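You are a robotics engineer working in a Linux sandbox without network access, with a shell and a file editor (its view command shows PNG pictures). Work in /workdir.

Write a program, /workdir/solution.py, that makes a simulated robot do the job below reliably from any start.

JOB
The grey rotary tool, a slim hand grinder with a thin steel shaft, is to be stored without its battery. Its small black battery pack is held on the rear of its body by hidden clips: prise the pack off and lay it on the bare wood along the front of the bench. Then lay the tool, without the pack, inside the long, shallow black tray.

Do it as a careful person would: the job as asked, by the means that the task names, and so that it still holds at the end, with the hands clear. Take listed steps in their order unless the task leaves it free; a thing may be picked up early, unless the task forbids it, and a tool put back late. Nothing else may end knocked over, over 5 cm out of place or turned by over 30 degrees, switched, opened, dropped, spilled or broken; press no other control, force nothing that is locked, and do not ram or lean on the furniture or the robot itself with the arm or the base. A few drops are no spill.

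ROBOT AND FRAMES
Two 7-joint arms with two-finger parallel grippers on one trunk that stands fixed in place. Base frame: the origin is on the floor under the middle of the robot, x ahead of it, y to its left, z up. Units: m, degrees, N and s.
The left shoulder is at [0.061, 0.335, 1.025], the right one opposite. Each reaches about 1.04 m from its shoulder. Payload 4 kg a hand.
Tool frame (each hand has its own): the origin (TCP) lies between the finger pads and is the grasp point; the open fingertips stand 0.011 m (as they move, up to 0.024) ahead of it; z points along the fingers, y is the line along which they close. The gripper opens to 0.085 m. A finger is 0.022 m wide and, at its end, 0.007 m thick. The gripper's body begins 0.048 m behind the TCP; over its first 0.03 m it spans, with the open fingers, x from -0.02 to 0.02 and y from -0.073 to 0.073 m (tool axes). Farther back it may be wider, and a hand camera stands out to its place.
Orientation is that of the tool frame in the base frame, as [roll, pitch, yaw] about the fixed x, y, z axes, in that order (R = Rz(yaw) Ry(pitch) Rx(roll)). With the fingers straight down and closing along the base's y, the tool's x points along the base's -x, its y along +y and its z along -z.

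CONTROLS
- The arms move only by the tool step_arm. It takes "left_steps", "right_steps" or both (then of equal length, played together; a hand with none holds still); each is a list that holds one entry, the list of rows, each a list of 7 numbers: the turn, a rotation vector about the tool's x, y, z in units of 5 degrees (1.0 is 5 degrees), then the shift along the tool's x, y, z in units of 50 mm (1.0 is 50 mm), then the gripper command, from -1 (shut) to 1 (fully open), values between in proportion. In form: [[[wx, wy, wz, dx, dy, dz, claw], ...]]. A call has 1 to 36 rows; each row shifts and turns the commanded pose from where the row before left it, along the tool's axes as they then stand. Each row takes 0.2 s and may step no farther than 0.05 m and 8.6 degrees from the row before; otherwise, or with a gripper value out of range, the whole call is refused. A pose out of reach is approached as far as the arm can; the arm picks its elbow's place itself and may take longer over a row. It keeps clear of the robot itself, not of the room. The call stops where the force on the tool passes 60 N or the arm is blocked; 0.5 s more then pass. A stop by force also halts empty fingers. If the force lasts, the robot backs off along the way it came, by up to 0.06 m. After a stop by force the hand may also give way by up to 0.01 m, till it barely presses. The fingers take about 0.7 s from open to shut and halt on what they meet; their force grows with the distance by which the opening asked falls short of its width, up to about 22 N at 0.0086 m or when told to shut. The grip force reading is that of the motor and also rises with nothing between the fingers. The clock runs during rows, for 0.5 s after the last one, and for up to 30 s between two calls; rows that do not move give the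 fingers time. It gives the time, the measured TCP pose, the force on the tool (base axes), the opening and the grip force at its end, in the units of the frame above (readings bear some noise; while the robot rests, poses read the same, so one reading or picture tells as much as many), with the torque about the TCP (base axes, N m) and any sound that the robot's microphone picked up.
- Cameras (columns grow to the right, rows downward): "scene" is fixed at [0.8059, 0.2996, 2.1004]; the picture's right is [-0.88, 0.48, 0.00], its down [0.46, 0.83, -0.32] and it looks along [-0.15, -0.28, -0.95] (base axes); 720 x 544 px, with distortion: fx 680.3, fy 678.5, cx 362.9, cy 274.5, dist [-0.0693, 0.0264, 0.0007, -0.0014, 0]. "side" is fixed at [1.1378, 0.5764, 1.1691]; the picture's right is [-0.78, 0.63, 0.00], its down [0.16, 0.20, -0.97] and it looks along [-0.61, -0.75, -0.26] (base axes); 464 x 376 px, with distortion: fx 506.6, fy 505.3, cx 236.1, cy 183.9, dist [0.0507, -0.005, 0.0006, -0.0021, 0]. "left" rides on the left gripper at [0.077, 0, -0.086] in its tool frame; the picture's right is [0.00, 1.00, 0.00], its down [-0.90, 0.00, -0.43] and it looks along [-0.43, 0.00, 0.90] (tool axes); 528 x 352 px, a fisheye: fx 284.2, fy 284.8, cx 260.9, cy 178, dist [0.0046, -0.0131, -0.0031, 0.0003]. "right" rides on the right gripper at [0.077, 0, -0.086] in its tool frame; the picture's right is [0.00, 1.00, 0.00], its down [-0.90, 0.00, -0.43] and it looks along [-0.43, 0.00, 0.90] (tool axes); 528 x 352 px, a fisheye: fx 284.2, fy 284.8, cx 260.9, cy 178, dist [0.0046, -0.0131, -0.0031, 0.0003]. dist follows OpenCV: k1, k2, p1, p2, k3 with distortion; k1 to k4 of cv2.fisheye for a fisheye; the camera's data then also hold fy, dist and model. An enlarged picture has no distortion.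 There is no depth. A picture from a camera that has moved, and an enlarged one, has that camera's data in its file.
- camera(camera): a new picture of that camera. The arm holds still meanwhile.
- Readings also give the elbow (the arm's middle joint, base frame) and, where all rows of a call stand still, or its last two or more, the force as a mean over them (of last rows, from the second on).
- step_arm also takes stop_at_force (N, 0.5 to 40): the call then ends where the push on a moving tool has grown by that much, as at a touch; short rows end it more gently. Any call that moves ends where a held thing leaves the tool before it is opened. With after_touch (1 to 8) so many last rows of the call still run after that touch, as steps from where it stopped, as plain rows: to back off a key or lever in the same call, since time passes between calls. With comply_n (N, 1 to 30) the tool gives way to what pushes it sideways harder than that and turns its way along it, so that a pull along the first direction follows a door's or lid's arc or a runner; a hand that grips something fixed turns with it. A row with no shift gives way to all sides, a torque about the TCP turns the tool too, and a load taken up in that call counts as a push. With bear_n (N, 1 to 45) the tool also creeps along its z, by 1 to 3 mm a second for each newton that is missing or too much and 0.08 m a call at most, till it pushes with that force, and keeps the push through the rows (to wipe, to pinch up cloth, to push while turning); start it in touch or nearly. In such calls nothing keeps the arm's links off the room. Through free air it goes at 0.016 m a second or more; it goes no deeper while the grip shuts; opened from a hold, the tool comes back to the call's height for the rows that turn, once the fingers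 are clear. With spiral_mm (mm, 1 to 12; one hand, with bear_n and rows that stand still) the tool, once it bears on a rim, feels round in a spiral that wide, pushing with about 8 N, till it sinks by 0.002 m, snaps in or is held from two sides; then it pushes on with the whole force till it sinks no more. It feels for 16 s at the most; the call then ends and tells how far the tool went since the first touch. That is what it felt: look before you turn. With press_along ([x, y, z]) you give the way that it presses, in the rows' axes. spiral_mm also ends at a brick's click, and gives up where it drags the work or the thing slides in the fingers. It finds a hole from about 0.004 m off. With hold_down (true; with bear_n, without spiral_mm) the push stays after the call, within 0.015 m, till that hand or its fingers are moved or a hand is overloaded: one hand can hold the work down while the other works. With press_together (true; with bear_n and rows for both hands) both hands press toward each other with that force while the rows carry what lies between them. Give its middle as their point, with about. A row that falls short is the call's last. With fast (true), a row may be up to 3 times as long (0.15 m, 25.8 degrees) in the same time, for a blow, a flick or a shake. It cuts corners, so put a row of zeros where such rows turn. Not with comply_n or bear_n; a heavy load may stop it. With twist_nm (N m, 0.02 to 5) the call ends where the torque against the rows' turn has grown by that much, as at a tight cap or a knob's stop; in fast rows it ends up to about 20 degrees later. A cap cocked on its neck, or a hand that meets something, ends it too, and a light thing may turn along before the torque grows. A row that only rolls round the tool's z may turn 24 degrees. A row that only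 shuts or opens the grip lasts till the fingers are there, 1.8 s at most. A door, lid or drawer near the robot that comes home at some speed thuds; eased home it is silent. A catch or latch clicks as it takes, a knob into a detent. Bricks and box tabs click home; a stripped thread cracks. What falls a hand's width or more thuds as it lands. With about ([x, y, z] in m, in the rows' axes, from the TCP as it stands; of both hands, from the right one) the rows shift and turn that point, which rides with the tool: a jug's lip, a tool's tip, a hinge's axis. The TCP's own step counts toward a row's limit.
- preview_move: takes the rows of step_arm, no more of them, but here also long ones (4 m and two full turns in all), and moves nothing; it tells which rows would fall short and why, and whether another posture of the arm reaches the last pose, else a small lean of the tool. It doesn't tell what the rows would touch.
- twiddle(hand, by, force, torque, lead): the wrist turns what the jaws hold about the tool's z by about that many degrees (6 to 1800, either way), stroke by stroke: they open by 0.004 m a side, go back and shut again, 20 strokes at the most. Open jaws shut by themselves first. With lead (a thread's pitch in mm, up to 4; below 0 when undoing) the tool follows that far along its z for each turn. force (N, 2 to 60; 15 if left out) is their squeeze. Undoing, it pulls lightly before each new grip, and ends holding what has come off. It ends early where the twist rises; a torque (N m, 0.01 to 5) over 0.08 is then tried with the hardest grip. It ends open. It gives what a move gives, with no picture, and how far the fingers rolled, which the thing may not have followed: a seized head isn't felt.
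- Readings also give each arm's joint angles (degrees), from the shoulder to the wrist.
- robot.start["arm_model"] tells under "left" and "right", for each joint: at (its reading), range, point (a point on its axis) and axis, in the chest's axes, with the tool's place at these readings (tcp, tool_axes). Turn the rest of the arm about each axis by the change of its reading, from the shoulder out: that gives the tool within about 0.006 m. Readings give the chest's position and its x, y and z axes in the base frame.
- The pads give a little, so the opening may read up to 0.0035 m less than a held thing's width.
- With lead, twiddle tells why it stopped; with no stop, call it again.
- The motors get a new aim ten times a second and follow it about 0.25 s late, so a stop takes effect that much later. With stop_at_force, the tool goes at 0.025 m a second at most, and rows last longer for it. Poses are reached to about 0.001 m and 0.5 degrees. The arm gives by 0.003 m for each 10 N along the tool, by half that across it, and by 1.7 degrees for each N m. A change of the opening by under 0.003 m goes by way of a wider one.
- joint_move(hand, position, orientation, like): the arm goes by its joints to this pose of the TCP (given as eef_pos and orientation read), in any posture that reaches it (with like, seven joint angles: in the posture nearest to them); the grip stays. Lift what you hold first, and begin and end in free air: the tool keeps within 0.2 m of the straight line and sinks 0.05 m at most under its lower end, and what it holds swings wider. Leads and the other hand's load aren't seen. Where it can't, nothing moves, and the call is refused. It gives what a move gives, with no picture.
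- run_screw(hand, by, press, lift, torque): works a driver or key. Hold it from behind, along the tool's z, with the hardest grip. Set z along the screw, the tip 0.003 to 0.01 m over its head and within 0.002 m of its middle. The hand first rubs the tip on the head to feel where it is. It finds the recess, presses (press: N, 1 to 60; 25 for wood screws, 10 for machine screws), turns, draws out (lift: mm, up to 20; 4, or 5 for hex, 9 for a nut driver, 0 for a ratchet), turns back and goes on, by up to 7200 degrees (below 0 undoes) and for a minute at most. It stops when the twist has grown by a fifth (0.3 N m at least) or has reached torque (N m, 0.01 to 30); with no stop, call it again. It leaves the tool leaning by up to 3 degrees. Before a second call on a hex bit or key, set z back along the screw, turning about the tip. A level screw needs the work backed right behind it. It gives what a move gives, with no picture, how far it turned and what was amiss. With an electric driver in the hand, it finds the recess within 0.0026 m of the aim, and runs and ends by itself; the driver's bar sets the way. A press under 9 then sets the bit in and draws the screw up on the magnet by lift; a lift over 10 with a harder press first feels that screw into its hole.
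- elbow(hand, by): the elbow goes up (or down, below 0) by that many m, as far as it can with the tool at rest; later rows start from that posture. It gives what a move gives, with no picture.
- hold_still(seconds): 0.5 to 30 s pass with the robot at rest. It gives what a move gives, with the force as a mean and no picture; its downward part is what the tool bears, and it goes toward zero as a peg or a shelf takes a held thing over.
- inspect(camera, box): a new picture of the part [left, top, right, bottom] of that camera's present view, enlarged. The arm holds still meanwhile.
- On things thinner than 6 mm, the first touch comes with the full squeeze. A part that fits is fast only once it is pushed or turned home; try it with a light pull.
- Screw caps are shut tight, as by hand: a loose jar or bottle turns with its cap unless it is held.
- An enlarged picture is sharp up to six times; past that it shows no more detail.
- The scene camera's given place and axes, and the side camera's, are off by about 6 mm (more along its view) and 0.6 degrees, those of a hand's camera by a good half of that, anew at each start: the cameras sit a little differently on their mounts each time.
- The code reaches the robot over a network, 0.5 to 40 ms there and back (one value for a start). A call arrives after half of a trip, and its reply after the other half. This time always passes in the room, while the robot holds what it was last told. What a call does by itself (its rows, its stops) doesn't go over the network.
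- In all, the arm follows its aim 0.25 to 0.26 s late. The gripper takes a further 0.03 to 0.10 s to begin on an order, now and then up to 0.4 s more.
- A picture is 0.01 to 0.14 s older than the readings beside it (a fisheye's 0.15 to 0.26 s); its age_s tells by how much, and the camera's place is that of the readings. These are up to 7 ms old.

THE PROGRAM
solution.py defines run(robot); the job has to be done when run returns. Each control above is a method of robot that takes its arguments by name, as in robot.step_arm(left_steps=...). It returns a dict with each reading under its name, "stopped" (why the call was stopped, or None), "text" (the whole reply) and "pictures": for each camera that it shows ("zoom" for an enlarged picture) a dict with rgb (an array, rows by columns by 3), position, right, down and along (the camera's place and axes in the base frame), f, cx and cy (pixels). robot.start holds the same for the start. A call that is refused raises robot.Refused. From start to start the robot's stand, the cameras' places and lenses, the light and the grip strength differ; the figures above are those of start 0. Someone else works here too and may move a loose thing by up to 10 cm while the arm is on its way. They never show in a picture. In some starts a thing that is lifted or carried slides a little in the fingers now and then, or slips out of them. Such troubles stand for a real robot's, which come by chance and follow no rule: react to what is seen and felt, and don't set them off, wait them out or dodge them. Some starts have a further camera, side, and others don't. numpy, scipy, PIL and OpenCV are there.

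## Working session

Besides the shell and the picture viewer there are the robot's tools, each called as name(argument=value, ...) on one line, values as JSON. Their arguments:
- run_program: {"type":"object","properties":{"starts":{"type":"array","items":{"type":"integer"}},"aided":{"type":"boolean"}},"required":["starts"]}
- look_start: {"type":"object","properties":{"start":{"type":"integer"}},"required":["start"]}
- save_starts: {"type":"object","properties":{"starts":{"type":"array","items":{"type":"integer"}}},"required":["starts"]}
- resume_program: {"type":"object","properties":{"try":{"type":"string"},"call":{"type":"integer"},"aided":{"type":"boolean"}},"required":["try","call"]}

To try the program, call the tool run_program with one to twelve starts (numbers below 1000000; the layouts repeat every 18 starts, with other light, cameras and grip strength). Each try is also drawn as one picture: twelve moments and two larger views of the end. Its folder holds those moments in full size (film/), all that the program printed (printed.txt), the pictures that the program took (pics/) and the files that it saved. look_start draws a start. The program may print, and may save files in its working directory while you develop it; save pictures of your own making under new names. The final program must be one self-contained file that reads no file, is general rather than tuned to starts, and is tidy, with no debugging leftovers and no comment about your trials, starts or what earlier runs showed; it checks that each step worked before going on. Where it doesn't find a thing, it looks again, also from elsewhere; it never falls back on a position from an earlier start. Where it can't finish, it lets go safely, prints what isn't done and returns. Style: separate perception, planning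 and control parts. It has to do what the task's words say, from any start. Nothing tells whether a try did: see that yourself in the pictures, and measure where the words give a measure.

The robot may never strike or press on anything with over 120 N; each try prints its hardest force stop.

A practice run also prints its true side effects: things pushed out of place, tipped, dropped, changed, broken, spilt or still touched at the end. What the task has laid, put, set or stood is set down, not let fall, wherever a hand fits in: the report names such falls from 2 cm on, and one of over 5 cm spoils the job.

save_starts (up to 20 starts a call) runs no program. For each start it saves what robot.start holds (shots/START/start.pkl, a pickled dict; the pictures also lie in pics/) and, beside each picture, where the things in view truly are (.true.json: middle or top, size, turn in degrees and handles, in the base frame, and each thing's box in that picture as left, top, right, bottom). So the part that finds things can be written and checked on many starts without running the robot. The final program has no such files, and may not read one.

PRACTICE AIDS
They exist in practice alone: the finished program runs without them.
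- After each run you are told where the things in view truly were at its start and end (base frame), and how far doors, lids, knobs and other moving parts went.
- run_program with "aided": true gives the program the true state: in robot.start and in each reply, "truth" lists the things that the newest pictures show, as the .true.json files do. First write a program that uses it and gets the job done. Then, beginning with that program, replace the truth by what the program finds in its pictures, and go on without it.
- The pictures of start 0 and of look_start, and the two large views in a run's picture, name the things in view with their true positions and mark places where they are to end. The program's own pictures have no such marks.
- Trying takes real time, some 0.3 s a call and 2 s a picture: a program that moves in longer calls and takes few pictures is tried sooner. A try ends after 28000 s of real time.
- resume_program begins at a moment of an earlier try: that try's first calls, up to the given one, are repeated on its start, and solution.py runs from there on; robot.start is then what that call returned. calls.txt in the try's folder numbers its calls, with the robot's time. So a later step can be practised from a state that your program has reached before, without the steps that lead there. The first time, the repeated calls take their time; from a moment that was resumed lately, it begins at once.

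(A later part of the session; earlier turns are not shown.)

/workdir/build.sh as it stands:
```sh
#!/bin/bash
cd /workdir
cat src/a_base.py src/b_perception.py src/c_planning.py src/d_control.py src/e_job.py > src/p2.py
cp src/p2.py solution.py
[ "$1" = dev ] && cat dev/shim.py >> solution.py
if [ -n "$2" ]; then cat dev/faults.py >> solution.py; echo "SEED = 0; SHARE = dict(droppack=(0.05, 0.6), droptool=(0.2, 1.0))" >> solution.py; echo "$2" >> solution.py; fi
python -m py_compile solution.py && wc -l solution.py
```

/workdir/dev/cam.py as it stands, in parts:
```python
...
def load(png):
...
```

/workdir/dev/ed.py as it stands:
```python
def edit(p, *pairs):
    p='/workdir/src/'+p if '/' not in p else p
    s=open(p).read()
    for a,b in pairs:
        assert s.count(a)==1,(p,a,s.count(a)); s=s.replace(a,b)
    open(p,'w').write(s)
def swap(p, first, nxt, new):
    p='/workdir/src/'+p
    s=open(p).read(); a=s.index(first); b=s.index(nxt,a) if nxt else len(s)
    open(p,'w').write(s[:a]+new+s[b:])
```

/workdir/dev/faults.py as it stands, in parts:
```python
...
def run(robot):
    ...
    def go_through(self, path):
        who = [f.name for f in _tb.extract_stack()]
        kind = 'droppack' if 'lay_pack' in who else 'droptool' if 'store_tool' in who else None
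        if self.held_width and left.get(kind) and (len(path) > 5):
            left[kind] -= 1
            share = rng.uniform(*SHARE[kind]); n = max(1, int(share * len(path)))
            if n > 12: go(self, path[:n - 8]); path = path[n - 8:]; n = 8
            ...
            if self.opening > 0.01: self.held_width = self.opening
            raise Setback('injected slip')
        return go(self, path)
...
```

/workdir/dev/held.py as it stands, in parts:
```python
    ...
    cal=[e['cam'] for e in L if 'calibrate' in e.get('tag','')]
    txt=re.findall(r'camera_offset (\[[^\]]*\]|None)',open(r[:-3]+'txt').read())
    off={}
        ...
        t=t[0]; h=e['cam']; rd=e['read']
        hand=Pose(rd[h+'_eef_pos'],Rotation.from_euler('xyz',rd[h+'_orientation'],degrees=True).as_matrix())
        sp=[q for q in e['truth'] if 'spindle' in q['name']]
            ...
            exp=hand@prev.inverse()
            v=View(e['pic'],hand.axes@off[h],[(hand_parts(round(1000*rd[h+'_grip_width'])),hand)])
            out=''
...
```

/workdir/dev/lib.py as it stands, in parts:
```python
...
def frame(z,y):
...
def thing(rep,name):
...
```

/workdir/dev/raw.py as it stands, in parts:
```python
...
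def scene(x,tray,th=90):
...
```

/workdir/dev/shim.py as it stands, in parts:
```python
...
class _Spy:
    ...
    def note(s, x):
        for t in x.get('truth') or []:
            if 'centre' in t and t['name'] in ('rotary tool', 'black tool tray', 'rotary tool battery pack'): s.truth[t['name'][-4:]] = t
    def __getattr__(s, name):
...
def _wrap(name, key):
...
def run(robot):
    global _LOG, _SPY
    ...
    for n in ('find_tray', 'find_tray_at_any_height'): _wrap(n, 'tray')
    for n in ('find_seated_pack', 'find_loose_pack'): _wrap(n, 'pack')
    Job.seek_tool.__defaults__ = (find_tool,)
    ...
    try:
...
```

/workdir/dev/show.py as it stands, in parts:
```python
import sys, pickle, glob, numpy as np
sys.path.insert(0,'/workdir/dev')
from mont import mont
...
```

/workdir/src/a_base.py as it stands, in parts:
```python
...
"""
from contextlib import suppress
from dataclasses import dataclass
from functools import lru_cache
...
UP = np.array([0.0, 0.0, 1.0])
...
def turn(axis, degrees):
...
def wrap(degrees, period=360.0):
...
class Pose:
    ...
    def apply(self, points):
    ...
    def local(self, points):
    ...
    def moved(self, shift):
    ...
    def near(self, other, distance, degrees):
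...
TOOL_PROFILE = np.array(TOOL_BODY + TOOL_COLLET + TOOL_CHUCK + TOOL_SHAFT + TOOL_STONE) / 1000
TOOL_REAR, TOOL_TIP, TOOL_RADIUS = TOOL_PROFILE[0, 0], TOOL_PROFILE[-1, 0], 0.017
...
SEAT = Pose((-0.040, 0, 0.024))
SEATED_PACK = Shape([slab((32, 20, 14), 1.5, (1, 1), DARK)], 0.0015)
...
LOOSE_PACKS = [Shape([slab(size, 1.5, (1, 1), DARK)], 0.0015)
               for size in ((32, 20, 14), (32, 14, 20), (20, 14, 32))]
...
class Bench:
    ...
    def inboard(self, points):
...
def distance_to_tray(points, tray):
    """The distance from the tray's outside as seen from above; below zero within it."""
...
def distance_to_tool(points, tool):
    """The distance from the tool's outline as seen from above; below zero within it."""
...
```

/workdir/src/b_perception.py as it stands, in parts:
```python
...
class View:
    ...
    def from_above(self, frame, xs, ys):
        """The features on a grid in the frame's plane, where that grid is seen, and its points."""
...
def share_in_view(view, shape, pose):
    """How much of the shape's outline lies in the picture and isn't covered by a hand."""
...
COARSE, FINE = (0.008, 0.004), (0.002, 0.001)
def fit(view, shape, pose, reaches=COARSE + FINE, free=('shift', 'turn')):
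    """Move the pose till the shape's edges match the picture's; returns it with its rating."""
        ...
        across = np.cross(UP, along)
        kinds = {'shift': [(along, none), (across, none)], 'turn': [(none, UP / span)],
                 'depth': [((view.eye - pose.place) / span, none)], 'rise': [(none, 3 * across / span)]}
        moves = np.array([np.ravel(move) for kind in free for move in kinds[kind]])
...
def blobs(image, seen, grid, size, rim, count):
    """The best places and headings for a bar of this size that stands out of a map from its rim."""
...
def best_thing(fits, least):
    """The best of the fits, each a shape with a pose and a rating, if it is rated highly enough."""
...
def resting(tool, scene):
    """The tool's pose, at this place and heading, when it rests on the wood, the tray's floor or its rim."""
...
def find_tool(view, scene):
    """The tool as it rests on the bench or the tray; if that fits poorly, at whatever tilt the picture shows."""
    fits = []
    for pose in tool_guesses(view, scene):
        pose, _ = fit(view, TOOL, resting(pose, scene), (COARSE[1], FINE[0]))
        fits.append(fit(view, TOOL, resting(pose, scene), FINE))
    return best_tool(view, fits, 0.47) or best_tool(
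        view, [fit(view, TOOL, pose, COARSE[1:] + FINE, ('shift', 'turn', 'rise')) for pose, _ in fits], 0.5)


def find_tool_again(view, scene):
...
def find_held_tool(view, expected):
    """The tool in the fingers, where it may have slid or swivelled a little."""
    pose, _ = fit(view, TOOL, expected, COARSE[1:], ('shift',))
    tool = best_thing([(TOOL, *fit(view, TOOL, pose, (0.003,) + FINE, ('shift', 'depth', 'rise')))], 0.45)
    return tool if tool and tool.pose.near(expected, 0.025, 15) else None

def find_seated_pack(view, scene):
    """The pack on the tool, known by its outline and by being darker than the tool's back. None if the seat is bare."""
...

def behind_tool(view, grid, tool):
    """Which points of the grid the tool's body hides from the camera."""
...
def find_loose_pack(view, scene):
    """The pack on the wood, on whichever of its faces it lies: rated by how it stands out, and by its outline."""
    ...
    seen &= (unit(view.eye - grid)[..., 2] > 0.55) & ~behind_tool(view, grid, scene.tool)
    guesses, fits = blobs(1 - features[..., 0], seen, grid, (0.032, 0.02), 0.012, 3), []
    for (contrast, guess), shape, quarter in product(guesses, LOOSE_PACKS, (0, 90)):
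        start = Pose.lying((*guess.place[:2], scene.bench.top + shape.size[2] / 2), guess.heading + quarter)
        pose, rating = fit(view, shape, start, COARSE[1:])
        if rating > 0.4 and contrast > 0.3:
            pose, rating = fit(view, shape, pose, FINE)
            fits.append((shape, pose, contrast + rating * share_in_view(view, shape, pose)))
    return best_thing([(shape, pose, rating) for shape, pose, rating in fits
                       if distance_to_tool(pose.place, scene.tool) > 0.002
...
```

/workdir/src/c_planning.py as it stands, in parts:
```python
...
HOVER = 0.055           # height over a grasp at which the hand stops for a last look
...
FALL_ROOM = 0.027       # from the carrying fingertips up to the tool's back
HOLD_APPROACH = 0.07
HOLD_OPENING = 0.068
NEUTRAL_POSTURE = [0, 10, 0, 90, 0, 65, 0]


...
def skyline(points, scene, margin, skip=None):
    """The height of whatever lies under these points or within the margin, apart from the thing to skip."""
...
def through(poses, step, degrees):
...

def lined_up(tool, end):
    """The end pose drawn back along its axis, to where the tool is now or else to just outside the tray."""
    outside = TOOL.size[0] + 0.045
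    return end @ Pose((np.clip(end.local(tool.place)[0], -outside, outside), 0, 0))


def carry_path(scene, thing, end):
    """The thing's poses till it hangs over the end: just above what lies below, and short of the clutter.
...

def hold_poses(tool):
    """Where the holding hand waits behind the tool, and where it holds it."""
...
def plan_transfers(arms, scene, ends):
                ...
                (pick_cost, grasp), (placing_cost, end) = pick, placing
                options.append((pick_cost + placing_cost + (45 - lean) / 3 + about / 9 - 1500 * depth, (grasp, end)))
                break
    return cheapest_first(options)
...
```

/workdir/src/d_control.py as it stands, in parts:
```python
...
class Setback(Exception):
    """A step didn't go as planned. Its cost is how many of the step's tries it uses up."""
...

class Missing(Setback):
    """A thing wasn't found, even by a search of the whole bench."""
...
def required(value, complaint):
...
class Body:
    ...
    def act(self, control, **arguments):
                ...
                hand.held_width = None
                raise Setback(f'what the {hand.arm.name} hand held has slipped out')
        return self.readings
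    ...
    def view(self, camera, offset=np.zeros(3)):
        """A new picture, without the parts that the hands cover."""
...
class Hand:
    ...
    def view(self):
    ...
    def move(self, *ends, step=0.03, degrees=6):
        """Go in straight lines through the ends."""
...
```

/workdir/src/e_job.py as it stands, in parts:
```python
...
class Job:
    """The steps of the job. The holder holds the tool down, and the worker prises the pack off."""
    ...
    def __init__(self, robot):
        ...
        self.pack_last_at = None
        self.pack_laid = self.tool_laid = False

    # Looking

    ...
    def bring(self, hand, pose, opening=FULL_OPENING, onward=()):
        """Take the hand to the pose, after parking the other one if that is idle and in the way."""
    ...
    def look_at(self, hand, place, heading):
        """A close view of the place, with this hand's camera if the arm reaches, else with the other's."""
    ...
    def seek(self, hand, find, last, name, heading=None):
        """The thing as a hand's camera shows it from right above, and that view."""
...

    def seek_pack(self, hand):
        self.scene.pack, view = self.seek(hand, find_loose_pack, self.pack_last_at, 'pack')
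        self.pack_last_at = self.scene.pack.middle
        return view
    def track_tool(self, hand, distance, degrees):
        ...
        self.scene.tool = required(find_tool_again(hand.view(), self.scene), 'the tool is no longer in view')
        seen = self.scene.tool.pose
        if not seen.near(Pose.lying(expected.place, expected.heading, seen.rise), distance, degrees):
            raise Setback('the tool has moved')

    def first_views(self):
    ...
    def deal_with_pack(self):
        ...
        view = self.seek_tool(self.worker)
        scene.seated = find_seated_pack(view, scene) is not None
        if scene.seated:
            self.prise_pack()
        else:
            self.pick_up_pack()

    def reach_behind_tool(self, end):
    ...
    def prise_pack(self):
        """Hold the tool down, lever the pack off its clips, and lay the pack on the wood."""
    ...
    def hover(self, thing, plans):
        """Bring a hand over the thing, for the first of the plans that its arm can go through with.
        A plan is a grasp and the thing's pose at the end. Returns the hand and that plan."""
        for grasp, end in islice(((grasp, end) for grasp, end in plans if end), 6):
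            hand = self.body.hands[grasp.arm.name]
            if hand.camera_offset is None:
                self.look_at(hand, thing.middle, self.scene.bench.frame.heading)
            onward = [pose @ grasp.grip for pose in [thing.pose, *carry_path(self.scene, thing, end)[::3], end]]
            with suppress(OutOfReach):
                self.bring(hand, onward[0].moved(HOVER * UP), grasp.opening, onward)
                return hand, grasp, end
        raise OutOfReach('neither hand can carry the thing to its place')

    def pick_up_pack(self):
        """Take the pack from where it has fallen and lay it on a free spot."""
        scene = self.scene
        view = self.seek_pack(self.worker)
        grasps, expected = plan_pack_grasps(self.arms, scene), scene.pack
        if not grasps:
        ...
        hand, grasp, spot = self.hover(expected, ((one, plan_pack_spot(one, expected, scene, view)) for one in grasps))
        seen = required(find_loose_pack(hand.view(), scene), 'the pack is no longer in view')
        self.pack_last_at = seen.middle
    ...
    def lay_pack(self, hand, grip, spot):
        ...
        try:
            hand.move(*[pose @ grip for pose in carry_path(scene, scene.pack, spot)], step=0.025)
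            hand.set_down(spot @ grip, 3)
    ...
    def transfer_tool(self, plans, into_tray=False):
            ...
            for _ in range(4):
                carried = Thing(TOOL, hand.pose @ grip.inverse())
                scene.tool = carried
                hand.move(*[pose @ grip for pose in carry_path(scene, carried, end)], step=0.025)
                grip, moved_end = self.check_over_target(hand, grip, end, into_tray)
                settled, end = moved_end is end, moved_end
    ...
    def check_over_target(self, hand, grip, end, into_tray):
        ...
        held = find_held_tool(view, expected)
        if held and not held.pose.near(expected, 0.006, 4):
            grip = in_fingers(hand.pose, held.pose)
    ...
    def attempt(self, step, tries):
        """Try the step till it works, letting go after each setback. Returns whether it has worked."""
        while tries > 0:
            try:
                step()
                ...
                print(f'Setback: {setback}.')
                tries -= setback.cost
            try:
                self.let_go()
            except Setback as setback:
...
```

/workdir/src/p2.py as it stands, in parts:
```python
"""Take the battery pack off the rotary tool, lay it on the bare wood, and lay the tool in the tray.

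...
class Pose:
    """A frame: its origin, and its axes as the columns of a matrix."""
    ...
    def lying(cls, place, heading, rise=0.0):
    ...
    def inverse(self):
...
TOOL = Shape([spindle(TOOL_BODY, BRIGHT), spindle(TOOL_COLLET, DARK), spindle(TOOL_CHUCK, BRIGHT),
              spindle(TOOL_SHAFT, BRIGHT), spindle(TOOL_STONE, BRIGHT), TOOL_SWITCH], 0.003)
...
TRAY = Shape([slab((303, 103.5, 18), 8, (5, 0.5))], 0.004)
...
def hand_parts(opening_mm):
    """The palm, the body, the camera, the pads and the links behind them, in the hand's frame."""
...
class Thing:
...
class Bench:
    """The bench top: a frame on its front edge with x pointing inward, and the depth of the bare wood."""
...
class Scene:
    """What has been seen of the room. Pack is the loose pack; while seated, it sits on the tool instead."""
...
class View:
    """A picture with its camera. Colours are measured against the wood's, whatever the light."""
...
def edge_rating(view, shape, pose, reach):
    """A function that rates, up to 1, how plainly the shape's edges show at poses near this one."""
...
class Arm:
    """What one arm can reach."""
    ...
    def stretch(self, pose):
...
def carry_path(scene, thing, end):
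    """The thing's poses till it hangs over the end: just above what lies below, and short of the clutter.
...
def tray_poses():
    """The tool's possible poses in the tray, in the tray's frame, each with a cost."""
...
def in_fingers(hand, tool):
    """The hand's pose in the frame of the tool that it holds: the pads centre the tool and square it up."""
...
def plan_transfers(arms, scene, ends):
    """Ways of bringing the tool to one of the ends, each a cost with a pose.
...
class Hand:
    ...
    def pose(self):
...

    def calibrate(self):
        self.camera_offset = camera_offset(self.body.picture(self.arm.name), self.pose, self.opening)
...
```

```bash
cd /workdir; cat > dev/reach.py <<'E'
import sys, pickle, glob, numpy as np
sys.path.insert(0,'/workdir/src')
from p2 import *
st=pickle.load(open(sorted(glob.glob('shots/0/start.pkl'))[0],'rb'))
arms=[Arm(n,st) for n in('left','right')]
print(arms[0].length,arms[0].wrist)
for tray,tool in (((0.8,0.1),(0.774,-0.217)),((0.8,0.15),(0.774,-0.217)),((0.75,0.15),(0.724,-0.217))):
    b=Bench(Pose((tray[0]-0.12,0,0.86)),0.24)
    sc=Scene(b,Thing(TRAY,Pose.lying((*tray,0.869),90)),Thing(TOOL,Pose.lying((*tool,0.877),-25)),None,False)
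    ends=[(c,sc.tray.pose@p) for c,p in tray_poses()]
    pl=plan_transfers(arms,sc,ends)
    for g,e in pl[:3]:
        hand=sc.tool.pose@g.grip; grip=in_fingers(hand,sc.tool.pose)
        path=carry_path(sc,Thing(TOOL,hand@grip.inverse()),e)
        print(tray,g.arm.name,g.grip.axes[:,2].round(2),e.axes[:,2].round(2),round(e.heading),[round(g.arm.stretch(p@grip),3) for p in path[::3]+[e]])
# measured limit
for r in glob.glob('runs/022_start3[79]/log.txt'):
    pass
E
python dev/reach.py; grep -h "out of reach" runs/02[12]*/log.txt | cut -c1-150 | head -20; grep -c "out of reach" runs/02[12]*/log.txt
```

```text
0.7351598335367191 [ 0.          0.         -0.30950008]
(0.8, 0.1) left [ 0.71  0.   -0.71] [-0.14  0.    0.99] -90 [np.float64(0.949), np.float64(0.931), np.float64(0.935), np.float64(0.962), np.float64(1.007), np.float64(1.035), np.float64(1.01), np.float64(0.991), np.float64(0.977), np.float64(0.97), np.float64(0.972), np.float64(0.966)]
(0.8, 0.1) right [ 0.71  0.   -0.71] [-0.28  0.    0.96] 90 [np.float64(0.779), np.float64(0.702), np.float64(0.663), np.float64(0.663), np.float64(0.703), np.float64(0.747), np.float64(0.804), np.float64(0.872), np.float64(0.945), np.float64(0.936), np.float64(0.933), np.float64(0.935), np.float64(0.945), np.float64(0.948)]
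(0.8, 0.1) right [ 0.5   0.   -0.87] [-0.28  0.    0.96] 90 [np.float64(0.859), np.float64(0.798), np.float64(0.767), np.float64(0.764), np.float64(0.79), np.float64(0.814), np.float64(0.845), np.float64(0.885), np.float64(0.932), np.float64(0.93), np.float64(0.935), np.float64(0.944), np.float64(0.96), np.float64(0.965)]
(0.8, 0.15) left [ 0.71  0.   -0.71] [-0.14  0.    0.99] -90 [np.float64(0.949), np.float64(0.922), np.float64(0.92), np.float64(0.943), np.float64(0.985), np.float64(1.014), np.float64(0.993), np.float64(0.98), np.float64(0.972), np.float64(0.971), np.float64(0.978), np.float64(0.973)]
(0.8, 0.15) right [ 0.71  0.   -0.71] [-0.28  0.    0.96] 90 [np.float64(0.779), np.float64(0.703), np.float64(0.664), np.float64(0.663), np.float64(0.703), np.float64(0.747), np.float64(0.804), np.float64(0.871), np.float64(0.944), np.float64(0.935), np.float64(0.933), np.float64(0.936), np.float64(0.948), np.float64(0.965), np.float64(0.966)]
(0.8, 0.15) right [ 0.5   0.   -0.87] [-0.41 -0.04  0.91] 95 [np.float64(0.861), np.float64(0.795), np.float64(0.758), np.float64(0.747), np.float64(0.766), np.float64(0.802), np.float64(0.83), np.float64(0.869), np.float64(0.917), np.float64(0.927), np.float64(0.923), np.float64(0.922), np.float64(0.933), np.float64(0.948), np.float64(0.953)]
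(0.75, 0.15) left [ 0.71  0.   -0.71] [0. 0. 1.] -90 [np.float64(0.901), np.float64(0.875), np.float64(0.878), np.float64(0.909), np.float64(0.961), np.float64(0.995), np.float64(0.974), np.float64(0.961), np.float64(0.953), np.float64(0.951), np.float64(0.958), np.float64(0.953)]
(0.75, 0.15) left [ 0.5  -0.12 -0.86] [0. 0. 1.] -90 [np.float64(0.985), np.float64(0.975), np.float64(0.979), np.float64(0.998), np.float64(1.026), np.float64(1.038), np.float64(1.01), np.float64(0.991), np.float64(0.975), np.float64(0.965), np.float64(0.965), np.float64(0.957)]
(0.75, 0.15) right [ 0.71  0.   -0.71] [-0.14  0.    0.99] 90 [np.float64(0.719), np.float64(0.644), np.float64(0.609), np.float64(0.614), np.float64(0.66), np.float64(0.714), np.float64(0.777), np.float64(0.849), np.float64(0.925), np.float64(0.916), np.float64(0.914), np.float64(0.917), np.float64(0.929), np.float64(0.946), np.float64(0.947)]
 123.6 store_tool/transfer_tool/move l [0.7929, -0.1146, 0.9206] F [-0.8, -0.6, -2.8] w 0.034 j [18, 82, -65, 2, 24, 74, 74] ['left hand out of reach,
 149.4 store_tool/transfer_tool/move l [0.793, -0.1122, 0.9248] F [-0.6, -0.2, -2.9] w 0.0363 j [16, 80, -52, 7, 11, 72, 76] ['left hand out of reach,
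 175.6 store_tool/transfer_tool/move l [0.7923, -0.1082, 0.9258] F [0.7, 0.2, -2.9] w 0.0365 j [17, 81, -51, 2, 10, 75, 78] ['left hand out of reach, 
 201.1 store_tool/transfer_tool/move l [0.7909, -0.1083, 0.9252] F [0.2, -0.2, -2.3] w 0.0365 j [17, 81, -54, 2, 13, 75, 78] ['left hand out of reach,
 227.3 store_tool/transfer_tool/move l [0.7908, -0.108, 0.9257] F [0.4, -0.8, -2.8] w 0.0365 j [17, 81, -55, 2, 14, 76, 78] ['left hand out of reach, 
 252.5 store_tool/transfer_tool/move l [0.792, -0.106, 0.9255] F [0.0, 0.0, -3.5] w 0.0363 j [17, 81, -54, 2, 14, 75, 78] ['left hand out of reach, ap
 278.3 store_tool/transfer_tool/move l [0.7914, -0.1067, 0.9247] F [-0.1, 0.3, -2.1] w 0.0366 j [16, 81, -54, 4, 13, 74, 78] ['left hand out of reach,
 304.2 store_tool/transfer_tool/move l [0.7933, -0.1068, 0.9251] F [-0.6, 0.6, -2.9] w 0.0365 j [17, 81, -51, 3, 11, 75, 78] ['left hand out of reach,
 346.9 store_tool/transfer_tool/move l [0.792, -0.1064, 0.9261] F [-0.3, 0.3, -2.5] w 0.0363 j [17, 82, -66, 2, 26, 75, 78] ['left hand out of reach, 
 372.2 store_tool/transfer_tool/move l [0.7926, -0.1059, 0.9257] F [0.3, -0.7, -3.0] w 0.0365 j [17, 81, -61, 2, 20, 75, 78] ['left hand out of reach,
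 183.1 store_tool/transfer_tool/move l [0.7923, -0.1062, 0.9198] F [0.2, -0.3, 0.4] w 0.0 j [16, 81, -57, 4, 16, 74, 74] ['left hand out of reach, app
 207.8 store_tool/transfer_tool/move l [0.8016, -0.1095, 0.9232] F [0.3, 1.4, -2.5] w 0.0363 j [16, 79, -37, 7, -2, 70, 76] ['left hand out of reach, 
 256.2 store_tool/transfer_tool/move l [0.7983, -0.1073, 0.9263] F [-0.4, -0.4, -0.6] w 0.0004 j [17, 80, -36, 3, -5, 74, 79] ['left hand out of reach
 285.0 store_tool/transfer_tool/move l [0.7951, -0.1074, 0.9251] F [0.1, -0.1, -2.8] w 0.0363 j [17, 81, -21, 2, -20, 76, 79] ['left hand out of reach
 312.0 store_tool/transfer_tool/move l [0.7926, -0.1072, 0.9259] F [-0.2, -0.2, -0.6] w 0.0 j [17, 81, -22, 2, -19, 76, 79] ['left hand out of reach, 
 315.4 carry_out/let_go/release l [0.7906, -0.1078, 0.9484] F [0.6, 0.1, -0.5] w 0.0 j [17, 79, -21, 2, -20, 76, 78] ['left hand out of reach, approac
 353.3 store_tool/transfer_tool/move l [0.7914, -0.1046, 0.925] F [0.0, -0.1, -2.4] w 0.0364 j [17, 81, -40, 2, 0, 76, 78] ['left hand out of reach, a
 378.6 store_tool/transfer_tool/move l [0.7911, -0.1055, 0.9244] F [0.9, -0.6, -2.9] w 0.0363 j [16, 80, -39, 4, -2, 75, 78] ['left hand out of reach,
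 405.2 store_tool/transfer_tool/move l [0.7903, -0.1073, 0.9249] F [0.2, -0.2, -3.3] w 0.0363 j [17, 81, -38, 2, -2, 76, 78] ['left hand out of reach,
 432.8 store_tool/transfer_tool/move l [0.7899, -0.1071, 0.9245] F [-0.5, 0.5, -2.0] w 0.0364 j [17, 81, -36, 1, -5, 76, 78] ['left hand out of reach,
runs/021_start30/log.txt:0
runs/021_start31/log.txt:0
runs/021_start32/log.txt:0
runs/021_start33/log.txt:0
runs/021_start34/log.txt:0
runs/021_start35/log.txt:0
runs/022_start36/log.txt:0
runs/022_start37/log.txt:10
runs/022_start38/log.txt:0
runs/022_start39/log.txt:0
runs/022_start40/log.txt:0
runs/022_start41/log.txt:0
runs/022_start42/log.txt:0
runs/022_start43/log.txt:11
```

```bash
cd /workdir; cat > /tmp/e1.py <<'E'
import sys; sys.path.insert(0,'/workdir/dev')
from ed import *
edit('b_perception.py',
("""        kinds = {'shift': [(along, none), (across, none)], 'turn': [(none, UP / span)],
                 'depth': [((view.eye - pose.place) / span, none)], 'rise': [(none, 3 * across / span)]}""",
"""        kinds = {'shift': [(along, none), (across, none)], 'sink': [(-UP, none), (across, none)],
                 'depth': [((view.eye - pose.place) / span, none)],
                 'turn': [(none, UP / span)], 'rise': [(none, 3 * across / span)]}"""),
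('''    """The tool in the fingers, where it may have slid or swivelled a little."""
    pose, _ = fit(view, TOOL, expected, COARSE[1:], ('shift',))
    tool = best_thing([(TOOL, *fit(view, TOOL, pose, (0.003,) + FINE, ('shift', 'depth', 'rise')))], 0.45)
''','''    """The tool in the fingers, where it may have slid down or swivelled a little."""
    tool = best_thing([(TOOL, *fit(view, TOOL, expected, COARSE[1:] + FINE, ('sink', 'rise')))], 0.45)
'''),
('''def behind_tool(view, grid, tool):''',
'''def find_unseated_pack(view, scene):
    """The pack where it has fallen back onto the tool, turned or shifted out of its seat."""
    seat = scene.tool.pose @ SEAT
    features, seen, grid = view.from_above(seat, np.arange(-0.05, 0.06, 0.0015), np.arange(-0.04, 0.04, 0.0015))
    dark = np.clip(-features[..., 1] / 0.7, 0, 1) * (distance_to_tool(grid, scene.tool) < 0.008)
    guesses = [guess for _, guess in blobs(dark, seen, grid, SEATED_PACK.size, 0.008, 1)]
    pack = best_thing([(shape, *fit(view, shape, start, (0.003,) + FINE)) for guess in guesses
                       for shape, start in pack_postures(guess, scene.tool.pose.place[2] + TOOL_RADIUS)], 0.4)
    aligned = pack and abs(wrap(pack.pose.heading - seat.heading, 180)) < 15
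    return None if aligned and np.linalg.norm(pack.middle - seat.place) < 0.008 else pack


def pack_postures(guess, ground):
    """The ways in which the pack may lie at the guessed pose, on a surface of this height."""
    return [(shape, Pose.lying((*guess.place[:2], ground + shape.size[2] / 2), guess.heading + quarter))
            for shape, quarter in product(LOOSE_PACKS, (0, 90))]


def behind_tool(view, grid, tool):'''),
('''    guesses, fits = blobs(1 - features[..., 0], seen, grid, (0.032, 0.02), 0.012, 3), []
    for (contrast, guess), shape, quarter in product(guesses, LOOSE_PACKS, (0, 90)):
        start = Pose.lying((*guess.place[:2], scene.bench.top + shape.size[2] / 2), guess.heading + quarter)
        pose, rating = fit(view, shape, start, COARSE[1:])
        if rating > 0.4 and contrast > 0.3:
            pose, rating = fit(view, shape, pose, FINE)
            fits.append((shape, pose, contrast + rating * share_in_view(view, shape, pose)))
''','''    fits = []
    for contrast, guess in blobs(1 - features[..., 0], seen, grid, SEATED_PACK.size, 0.012, 3):
        for shape, start in pack_postures(guess, scene.bench.top):
            pose, rating = fit(view, shape, start, COARSE[1:])
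            if rating > 0.4 and contrast > 0.3:
                pose, rating = fit(view, shape, pose, FINE)
                fits.append((shape, pose, contrast + rating * share_in_view(view, shape, pose)))
'''))

swap('c_planning.py','def carry_path(','def hold_poses(','''def carry_path(scene, thing, start, end):
    """The thing's poses till it hangs over the end: just above what lies below, and short of the clutter.
    The tool enters the tray lengthwise, and so high that it would fall clear of the fingers if it slipped."""
    stations = [start, end]
    if thing.shape is TOOL:
        xs = np.linspace(TOOL_REAR, TOOL_TIP, 45)
        underside, margin, gap = np.column_stack([xs, 0 * xs, -np.interp(xs, *TOOL_PROFILE.T)]), 0.03, 0.014
        stations.insert(1, lined_up(start, end, scene))
    else:
        underside, margin, gap = thing.shape.parts[0].corners, 0.015, 0.007
    poses, heights = [], []
    for pose in through(stations, 0.02, 5):
        overshoot = scene.bench.inboard(pose.apply(underside)).max() - scene.bench.depth - 0.015
        poses.append(pose.moved(-max(overshoot, 0) * scene.bench.frame.axes[:, 0]))
        points = poses[-1].apply(underside)
        height = pose.place[2] + (skyline(points, scene, margin, thing) - points[:, 2]).max() + gap
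        heights.append(max(height, resting(poses[-1], scene).place[2] + FALL_ROOM) if thing.shape is TOOL else height)
    heights = maximum_filter1d(heights, 3)
    lifted = start.moved(max(heights[0] - start.place[2], gap) * UP)
    return [lifted] + [pose.moved((height - pose.place[2]) * UP) for pose, height in zip(poses, heights)]


def carrying(arm, hand, grip, scene, thing, end):
    """The hand's poses on the carrying path. Where the arm would fall short, it rolls the tool about its axis."""
    rolls = sorted(range(-20, 21, 2), key=abs) if thing.shape is TOOL else (0,)
    grips = [Pose((0, 0, 0), turn('x', roll)) @ grip for roll in rolls]
    return [min((pose @ one for one in grips), key=lambda option: max(arm.stretch(option), EASY_STRETCH))
            for pose in carry_path(scene, thing, hand @ grip.inverse(), end)]


''')
edit('c_planning.py',
('''def lined_up(tool, end):
    """The end pose drawn back along its axis, to where the tool is now or else to just outside the tray."""
    outside = TOOL.size[0] + 0.045
''','''def lined_up(tool, end, scene):
    """An end pose in the tray drawn back along its axis, to where the tool is now or else to just outside."""
    outside = TOOL.size[0] + 0.045 if distance_to_tray(end.place, scene.tray) < 0 else 0.0
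'''),
('''HOLD_OPENING = 0.068
''','''HOLD_OPENING = 0.068
EASY_STRETCH = 0.98     # share of its length to which an arm stretches without nearing its limit
'''),
('''                options.append((pick_cost + placing_cost + (45 - lean) / 3 + about / 9 - 1500 * depth, (grasp, end)))
''','''                strain = max(arm.stretch(lined_up(tool.pose, end, scene) @ grip) - EASY_STRETCH, 0)
                cost = pick_cost + placing_cost + 400 * strain + (45 - lean) / 3 + about / 9 - 1500 * depth
                options.append((cost, (grasp, end)))
'''))
edit('d_control.py',
('''class Missing(Setback):''','''class Slip(Setback):
    """A held thing has left the fingers."""
    cost = 0.5


class Missing(Setback):'''),
("raise Setback(f'what the {hand.arm.name} hand held has slipped out')","raise Slip(f'what the {hand.arm.name} hand held has slipped out')"))
edit('e_job.py',
('''        self.pack_laid = self.tool_laid = False
''','''        self.pack_laid = self.tool_laid = False
        self.misses = 0     # setbacks of the present step, other than slips
'''),
('''    def seek_pack(self, hand):
        self.scene.pack, view = self.seek(hand, find_loose_pack, self.pack_last_at, 'pack')
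''','''    def seek_pack(self, hand, find=find_loose_pack):
        self.scene.pack, view = self.seek(hand, find, self.pack_last_at, 'pack')
'''),
('''        seen = self.scene.tool.pose
        if not seen.near(Pose.lying(expected.place, expected.heading, seen.rise), distance, degrees):
''','''        seen = self.scene.tool.pose
        along, aside, _ = np.abs(expected.local(seen.place))
        if along > 2 * distance or aside > distance or abs(wrap(seen.heading - expected.heading)) > degrees:
'''),
('''        scene.seated = find_seated_pack(view, scene) is not None
        if scene.seated:
            self.prise_pack()
        else:
            self.pick_up_pack()
''','''        on_tool = find_seated_pack(view, scene) is not None
        unseated = on_tool and self.pack_last_at is not None and find_unseated_pack(view, scene)
        scene.seated = on_tool and not unseated
        if scene.seated:
            self.prise_pack()
        elif unseated:
            self.pack_last_at = unseated.middle
            self.pick_up_pack(find_unseated_pack)
        else:
            self.pick_up_pack(find_loose_pack)
'''),
('''        """Bring a hand over the thing, for the first of the plans that its arm can go through with.
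        A plan is a grasp and the thing's pose at the end. Returns the hand and that plan."""
        for grasp, end in islice(((grasp, end) for grasp, end in plans if end), 6):
            hand = self.body.hands[grasp.arm.name]
            if hand.camera_offset is None:
                self.look_at(hand, thing.middle, self.scene.bench.frame.heading)
            onward = [pose @ grasp.grip for pose in [thing.pose, *carry_path(self.scene, thing, end)[::3], end]]
            with suppress(OutOfReach):
                self.bring(hand, onward[0].moved(HOVER * UP), grasp.opening, onward)
                return hand, grasp, end
''','''        """Bring a hand over the thing, for the first of the plans that its arm can go through with.
        A plan is a grasp and the thing's pose at the end; one that has failed twice makes way for the next.
        Returns the hand and the plan."""
        plans = deque(islice(((grasp, end) for grasp, end in plans if end), 6))
        plans.rotate(-(self.misses // 2))
        for grasp, end in plans:
            hand, pick = self.body.hands[grasp.arm.name], thing.pose @ grasp.grip
            grip = in_fingers(pick, thing.pose) if thing.shape is TOOL else grasp.grip
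            path = carrying(hand.arm, pick, grip, self.scene, thing, end)
            if max(map(hand.arm.stretch, path)) > 1:
                continue
            if hand.camera_offset is None:
                self.look_at(hand, thing.middle, self.scene.bench.frame.heading)
            with suppress(OutOfReach):
                self.bring(hand, pick.moved(HOVER * UP), grasp.opening, [pick, *path[::3], end @ grip])
                return hand, grasp, end
'''),
('''    def pick_up_pack(self):''','''    def pick_up_pack(self, find):'''),
('''        view = self.seek_pack(self.worker)
        grasps''','''        view = self.seek_pack(self.worker, find)
        grasps'''),
("seen = required(find_loose_pack(hand.view(), scene), 'the pack is no longer in view')","seen = required(find(hand.view(), scene), 'the pack is no longer in view')"),
("hand.move(*[pose @ grip for pose in carry_path(scene, scene.pack, spot)], step=0.025)","hand.move(*carrying(hand.arm, hand.pose, grip, scene, scene.pack, spot), step=0.025)"),
('''                carried = Thing(TOOL, hand.pose @ grip.inverse())
                scene.tool = carried
                hand.move(*[pose @ grip for pose in carry_path(scene, carried, end)], step=0.025)
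''','''                hand.move(*carrying(hand.arm, hand.pose, grip, scene, scene.tool, end), step=0.025)
'''),
("held.pose.near(expected, 0.006, 4)","held.pose.near(expected, 0.007, 5)"),
('''        """Try the step till it works, letting go after each setback. Returns whether it has worked."""
''','''        """Try the step till it works, letting go after each setback. Returns whether it has worked."""
        self.misses = 0
'''),
('''                tries -= setback.cost
''','''                tries -= setback.cost
                self.misses += not isinstance(setback, Slip)
'''))
edit('a_base.py',("from contextlib import suppress\n","from collections import deque\nfrom contextlib import suppress\n"))
edit('/workdir/dev/faults.py',("raise Setback('injected slip')","raise Slip('injected slip')"))
edit('/workdir/dev/shim.py',("for n in ('find_seated_pack', 'find_loose_pack'): _wrap(n, 'pack')","for n in ('find_seated_pack', 'find_loose_pack', 'find_unseated_pack'): _wrap(n, 'pack')\n    Job.seek_pack.__defaults__ = (find_loose_pack,)"))
E
python /tmp/e1.py && ./build.sh && python dev/lint.py; grep -n "track_tool(" src/e_job.py
```

```text
1591 solution.py
once: ['run', '__matmul__']
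undefined: {'refusal', 'setback'}
108:    def track_tool(self, hand, distance, degrees):
185:        self.track_tool(self.worker, 0.006, 4)
188:        self.track_tool(self.worker, 0.008, 6)
283:        self.track_tool(hand, 0.008, 4)
285:        self.track_tool(hand, 0.014, 10)
```

```bash
cd /workdir; python - <<'E'
import sys; sys.path.insert(0,'/workdir/dev')
from ed import *
edit('e_job.py',("if along > 2 * distance or aside > distance or","if along > 0.015 or aside > distance or"))
E
./build.sh; cat > dev/unseat.py <<'E'
import sys, pickle, glob, numpy as np, re
sys.path.insert(0,'/workdir/src')
from p2 import *
n=0
for r in sorted(glob.glob('runs/0[12]*/log.pkl')):
    if not glob.glob(r[:-3]+'txt'): continue
    try: L=pickle.load(open(r,'rb'))
    except Exception as e: continue
    cal=[e['cam'] for e in L if 'calibrate' in e.get('tag','')]
    txt=re.findall(r'camera_offset (\[[^\]]*\]|None)',open(r[:-3]+'txt').read())
    off={c:np.array([float(x) for x in t[1:-1].split()]) for c,t in zip(cal,txt) if t!='None'}
    cnt=0
    for k,e in enumerate(L):
        if 'read' not in e or not e.get('truth') or e['cam']!='right' or 'right' not in off or 'calib' in e['tag'] or 'track' in e['tag']: continue
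        T={t['name']:t for t in e['truth']}
        t,p=T.get('rotary tool'),T.get('rotary tool battery pack')
        if not t or not p or p['centre'][2]<0.895: continue
        h=e['cam']; rd=e['read']
        hands=[(hand_parts(round(1000*rd[q+'_grip_width'])),Pose(rd[q+'_eef_pos'],Rotation.from_euler('xyz',rd[q+'_orientation'],degrees=True).as_matrix())) for q in('left','right')]
        v=View(e['pic'],hands[1][1].axes@off[h],hands)
        tool=Pose.lying(t['centre'],t['yaw']+180)@Pose((-0.004,0,0))
        sc=Scene(Bench(Pose((0.68,0,0.86)),0.24),None,Thing(TOOL,tool))
        u=find_unseated_pack(v,sc); dy=wrap(p['yaw']-t['yaw'],180)
        n+=1; cnt+=1
        if u or abs(dy)>10: print(r[5:-8],k,e['tag'][:12],'true turn',round(dy),None if u is None else (((u.middle-p['centre'])*1000).round(1),round(wrap(u.pose.heading-p['yaw'],180)),(u.shape.size*1000).round(),round(edge_rating(v,u.shape,u.pose,0.001)(u.pose),2)))
        if cnt>7: break
print(n)
E
OMP_NUM_THREADS=1 python dev/unseat.py
```

```text
1591 solution.py
011_start1 3 seek/look_at true turn 0 (array([-12.2, -16.7,   0. ]), -4, array([32., 20., 14.]), 0.43)
011_start1 6 seek/look_at true turn 0 (array([ 23.2, -10.9,   3. ]), 89, array([32., 14., 20.]), 0.48)
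011_start1 7 deal_with_pa true turn 0 (array([ -3.1, -12.1,   3. ]), 15, array([32., 14., 20.]), 0.37)
012_start0 6 look_at/view true turn 0 (array([ -5.7, -10.7,   8. ]), 86, array([20., 14., 32.]), 0.47)
012_start1 3 look_at/view true turn 0 (array([-12.3, -16.5,   0. ]), -4, array([32., 20., 14.]), 0.43)
012_start1 6 look_at/view true turn 0 (array([ 23.7, -11.6,   0. ]), 89, array([32., 20., 14.]), 0.51)
012_start1 7 prise_pack/v true turn 0 (array([ -4.4, -12.8,   9. ]), -67, array([20., 14., 32.]), 0.44)
012_start2 5 look_at/view true turn 0 (array([14.5, -1.3,  9. ]), -59, array([20., 14., 32.]), 0.52)
012_start4 6 look_at/view true turn 0 (array([ 23.3, -10.4,   3. ]), 89, array([32., 14., 20.]), 0.47)
012_start4 7 prise_pack/v true turn 0 (array([ 2.9, -7.2,  0. ]), 82, array([32., 20., 14.]), 0.47)
014_start2 6 look_at/view true turn 0 (array([ 5.8, 11. ,  9. ]), -88, array([20., 14., 32.]), 0.49)
014_start3 2 look_at/view true turn 0 (array([25. , -0.1,  0. ]), -88, array([32., 20., 14.]), 0.42)
014_start3 6 look_at/view true turn 0 (array([ -3.2, -13. ,   9. ]), -64, array([20., 14., 32.]), 0.42)
014_start5 6 look_at/view true turn 0 (array([-7. , 22.7,  9. ]), -88, array([20., 14., 32.]), 0.54)
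014_start6 6 look_at/view true turn 0 (array([ -4. , -12.1,   9. ]), -68, array([20., 14., 32.]), 0.42)
014_start6 7 prise_pack/v true turn 0 (array([-18.6,  -7.2,   3. ]), -5, array([32., 14., 20.]), 0.54)
014_start7 6 look_at/view true turn 0 (array([ -3.7, -13. ,   9. ]), -64, array([20., 14., 32.]), 0.42)
014_start7 7 prise_pack/v true turn 0 (array([  0.3, -13.5,   9. ]), 87, array([20., 14., 32.]), 0.41)
014_start8 6 look_at/view true turn 0 (array([ 1.8, 17.3,  9. ]), -86, array([20., 14., 32.]), 0.24)
014_start8 7 prise_pack/v true turn 0 (array([-50.6,  11. ,   3. ]), 29, array([32., 14., 20.]), 0.39)
015_start10 2 look_at/view true turn 0 (array([10.8, -7.5,  3. ]), -88, array([32., 14., 20.]), 0.42)
015_start10 3 look_at/view true turn 0 (array([25.1, -2. ,  3. ]), -86, array([32., 14., 20.]), 0.41)
015_start10 6 look_at/view true turn 0 (array([ 23.9, -11.5,   0. ]), 89, array([32., 20., 14.]), 0.5)
015_start10 7 prise_pack/v true turn 0 (array([ -5.4, -13.1,   9. ]), -1, array([20., 14., 32.]), 0.58)
015_start10 8 look_at/view true turn 2 (array([  3.4, -12.1,   8. ]), 3, array([20., 14., 32.]), 0.41)
015_start10 11 look_at/view true turn 2 (array([ -2.6, -15.5,   8. ]), -60, array([20., 14., 32.]), 0.41)
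015_start11 2 look_at/view true turn 0 (array([-11.9, -17. ,   0. ]), -4, array([32., 20., 14.]), 0.42)
015_start11 3 look_at/view true turn 0 (array([-12.9, -17. ,   0. ]), -4, array([32., 20., 14.]), 0.41)
015_start11 7 prise_pack/v true turn 0 (array([  2.2, -13.9,   9. ]), 19, array([20., 14., 32.]), 0.39)
015_start12 6 look_at/view true turn 0 (array([ 6.6, 10.8,  0. ]), -2, array([32., 20., 14.]), 0.44)
015_start13 2 look_at/view true turn 0 (array([10.9, -0.1,  3. ]), -89, array([32., 14., 20.]), 0.41)
015_start13 6 look_at/view true turn 0 (array([ 5.7, 10.5,  0. ]), 1, array([32., 20., 14.]), 0.43)
015_start2 6 look_at/view true turn 0 (array([ 5. , 10.7,  9. ]), -90, array([20., 14., 32.]), 0.47)
015_start2 8 look_at/view true turn -1 (array([-2. , -6.8,  8. ]), -7, array([20., 14., 32.]), 0.34)
015_start2 11 look_at/view true turn 0 (array([11.7,  2.8,  2. ]), 89, array([32., 14., 20.]), 0.47)
015_start2 12 prise_pack/v true turn -1 (array([-50. ,  17.5,   2. ]), 14, array([32., 14., 20.]), 0.4)
015_start9 2 look_at/view true turn 0 (array([23.4, -0.2,  3. ]), -85, array([32., 14., 20.]), 0.42)
015_start9 6 look_at/view true turn 0 (array([-9.8, -9.6,  9. ]), -68, array([20., 14., 32.]), 0.44)
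016_start14 2 look_at/view true turn 0 (array([-12.7, -17. ,   0. ]), -5, array([32., 20., 14.]), 0.4)
016_start14 3 look_at/view true turn 0 (array([-13.5, -17. ,   0. ]), -4, array([32., 20., 14.]), 0.42)
016_start14 9 look_at/view true turn 0 (array([ 7.3, -9.5,  3. ]), -1, array([32., 14., 20.]), 0.41)
016_start14 10 look_at/view true turn 0 (array([11.,  4.,  9.]), 59, array([20., 14., 32.]), 0.44)
016_start14 13 look_at/view true turn 0 (array([ 6. ,  9.7, -1. ]), -1, array([32., 20., 14.]), 0.44)
016_start15 10 look_at/view true turn 0 (array([ 9.7, -5.1,  3. ]), 87, array([32., 14., 20.]), 0.43)
016_start15 11 look_at/view true turn 0 (array([10.9, -5.5,  3. ]), 89, array([32., 14., 20.]), 0.43)
016_start15 14 look_at/view true turn 0 (array([ -8.4, -10.7,   9. ]), -68, array([20., 14., 32.]), 0.47)
016_start15 15 prise_pack/v true turn 0 (array([ 5.7, -9.5,  3. ]), 53, array([32., 14., 20.]), 0.49)
016_start16 13 look_at/view true turn 0 (array([ -5.5, -11.6,   9. ]), 80, array([20., 14., 32.]), 0.51)
016_start17 9 look_at/view true turn 0 (array([ 4.2, -9.9,  3. ]), 80, array([32., 14., 20.]), 0.52)
016_start17 10 prise_pack/v true turn 0 (array([ 3.7, -9.8,  3. ]), 59, array([32., 14., 20.]), 0.47)
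016_start18 6 check_over_t true turn 0 (array([16.7, 33.7,  0. ]), 87, array([32., 20., 14.]), 0.41)
016_start18 11 check_over_t true turn 0 (array([35.4,  1.8,  0. ]), 0, array([32., 20., 14.]), 0.4)
016_start19 10 look_at/view true turn 0 (array([-27.9, -20.9,   3. ]), -65, array([32., 14., 20.]), 0.41)
016_start19 13 look_at/view true turn 0 (array([ 8.2, -3.3,  9. ]), -89, array([20., 14., 32.]), 0.42)
016_start19 14 prise_pack/v true turn 0 (array([-30.4,  -4.7,   0. ]), -9, array([32., 20., 14.]), 0.43)
019_start102 6 look_at/view true turn 0 (array([ 5.7, 10.8,  9. ]), -87, array([20., 14., 32.]), 0.48)
019_start111 6 look_at/view true turn 0 (array([-12.4, -20.2,   3. ]), -90, array([32., 14., 20.]), 0.44)
021_start30 6 look_at/view true turn 0 (array([ 5.3, 10.2,  0. ]), 1, array([32., 20., 14.]), 0.45)
021_start31 2 look_at/view true turn 0 (array([-12.4, -17.6,   0. ]), -1, array([32., 20., 14.]), 0.43)
021_start31 3 look_at/view true turn 0 (array([-12.7, -17.6,   0. ]), -3, array([32., 20., 14.]), 0.44)
021_start31 6 look_at/view true turn 0 (array([ 22.9, -10.7,   0. ]), 90, array([32., 20., 14.]), 0.54)
021_start32 2 look_at/view true turn 0 (array([-12.6, -18. ,   0. ]), -5, array([32., 20., 14.]), 0.42)
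021_start32 6 look_at/view true turn 0 (array([6. , 9.5, 9. ]), -86, array([20., 14., 32.]), 0.42)
021_start33 6 look_at/view true turn 0 (array([ -1.9, -14.9,   9. ]), -56, array([20., 14., 32.]), 0.42)
021_start33 7 prise_pack/v true turn 0 (array([-14.6, -13.5,   9. ]), 87, array([20., 14., 32.]), 0.61)
021_start34 2 look_at/view true turn 0 (array([-14.4, -17.2,   0. ]), -6, array([32., 20., 14.]), 0.41)
021_start34 6 look_at/view true turn 0 (array([ 5.5, 10.5,  0. ]), 0, array([32., 20., 14.]), 0.41)
021_start35 6 look_at/view true turn 0 (array([ -3. , -12.2,   9. ]), -65, array([20., 14., 32.]), 0.38)
022_start36 2 look_at/view true turn 0 (array([10.7, -6.7,  3. ]), -89, array([32., 14., 20.]), 0.43)
022_start36 6 look_at/view true turn 0 (array([-12.6, -21.6,   0. ]), -89, array([32., 20., 14.]), 0.43)
022_start36 7 prise_pack/v true turn 0 (array([ -8.4, -13.5,   3. ]), 1, array([32., 14., 20.]), 0.53)
022_start37 3 look_at/view true turn 0 (array([-13.6, -17.7,   0. ]), -4, array([32., 20., 14.]), 0.42)
022_start37 6 look_at/view true turn 0 (array([ 23.7, -10. ,   3. ]), 89, array([32., 14., 20.]), 0.5)
022_start37 7 prise_pack/v true turn 0 (array([-22.9,  -7.8,   0. ]), -5, array([32., 20., 14.]), 0.45)
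022_start38 6 look_at/view true turn 0 (array([ 5.1, 10.2,  0. ]), 1, array([32., 20., 14.]), 0.45)
022_start39 7 prise_pack/v true turn 0 (array([-26.3,  -6.2,   0. ]), -4, array([32., 20., 14.]), 0.46)
022_start40 3 look_at/view true turn 0 (array([24.4,  0.3,  3. ]), -84, array([32., 14., 20.]), 0.41)
022_start40 6 look_at/view true turn 0 (array([ 23. , -10.8,   2. ]), 88, array([32., 14., 20.]), 0.48)
022_start40 8 look_at/view true turn 70 None
022_start40 11 look_at/view true turn 69 (array([ 21.1, -16.8,   2. ]), -75, array([32., 14., 20.]), 0.39)
022_start40 12 prise_pack/v true turn 69 (array([ 7.6, -8.5,  2. ]), -2, array([32., 14., 20.]), 0.44)
022_start40 13 look_at/view true turn 70 None
022_start41 2 look_at/view true turn 0 (array([10.5, -0.6,  3. ]), 89, array([32., 14., 20.]), 0.41)
022_start42 2 look_at/view true turn 0 (array([25. , -0.2,  3. ]), 89, array([32., 14., 20.]), 0.45)
022_start42 6 look_at/view true turn 0 (array([ -8.4, -15.4,   0. ]), 1, array([32., 20., 14.]), 0.46)
022_start42 7 prise_pack/v true turn 0 (array([-10.2, -14.4,   9. ]), 85, array([20., 14., 32.]), 0.57)
022_start42 8 look_at/view true turn 72 None
022_start42 11 look_at/view true turn 72 (array([-9.5, -6.8,  2. ]), -58, array([32., 14., 20.]), 0.41)
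022_start42 12 prise_pack/v true turn 72 (array([17.8, -6.4,  2. ]), -1, array([32., 14., 20.]), 0.48)
022_start42 13 look_at/view true turn 73 (array([-51.3,  19. ,  -1. ]), -53, array([32., 20., 14.]), 0.47)
022_start43 6 look_at/view true turn 0 (array([ 6.2, 10.5,  0. ]), 0, array([32., 20., 14.]), 0.46)
188
```

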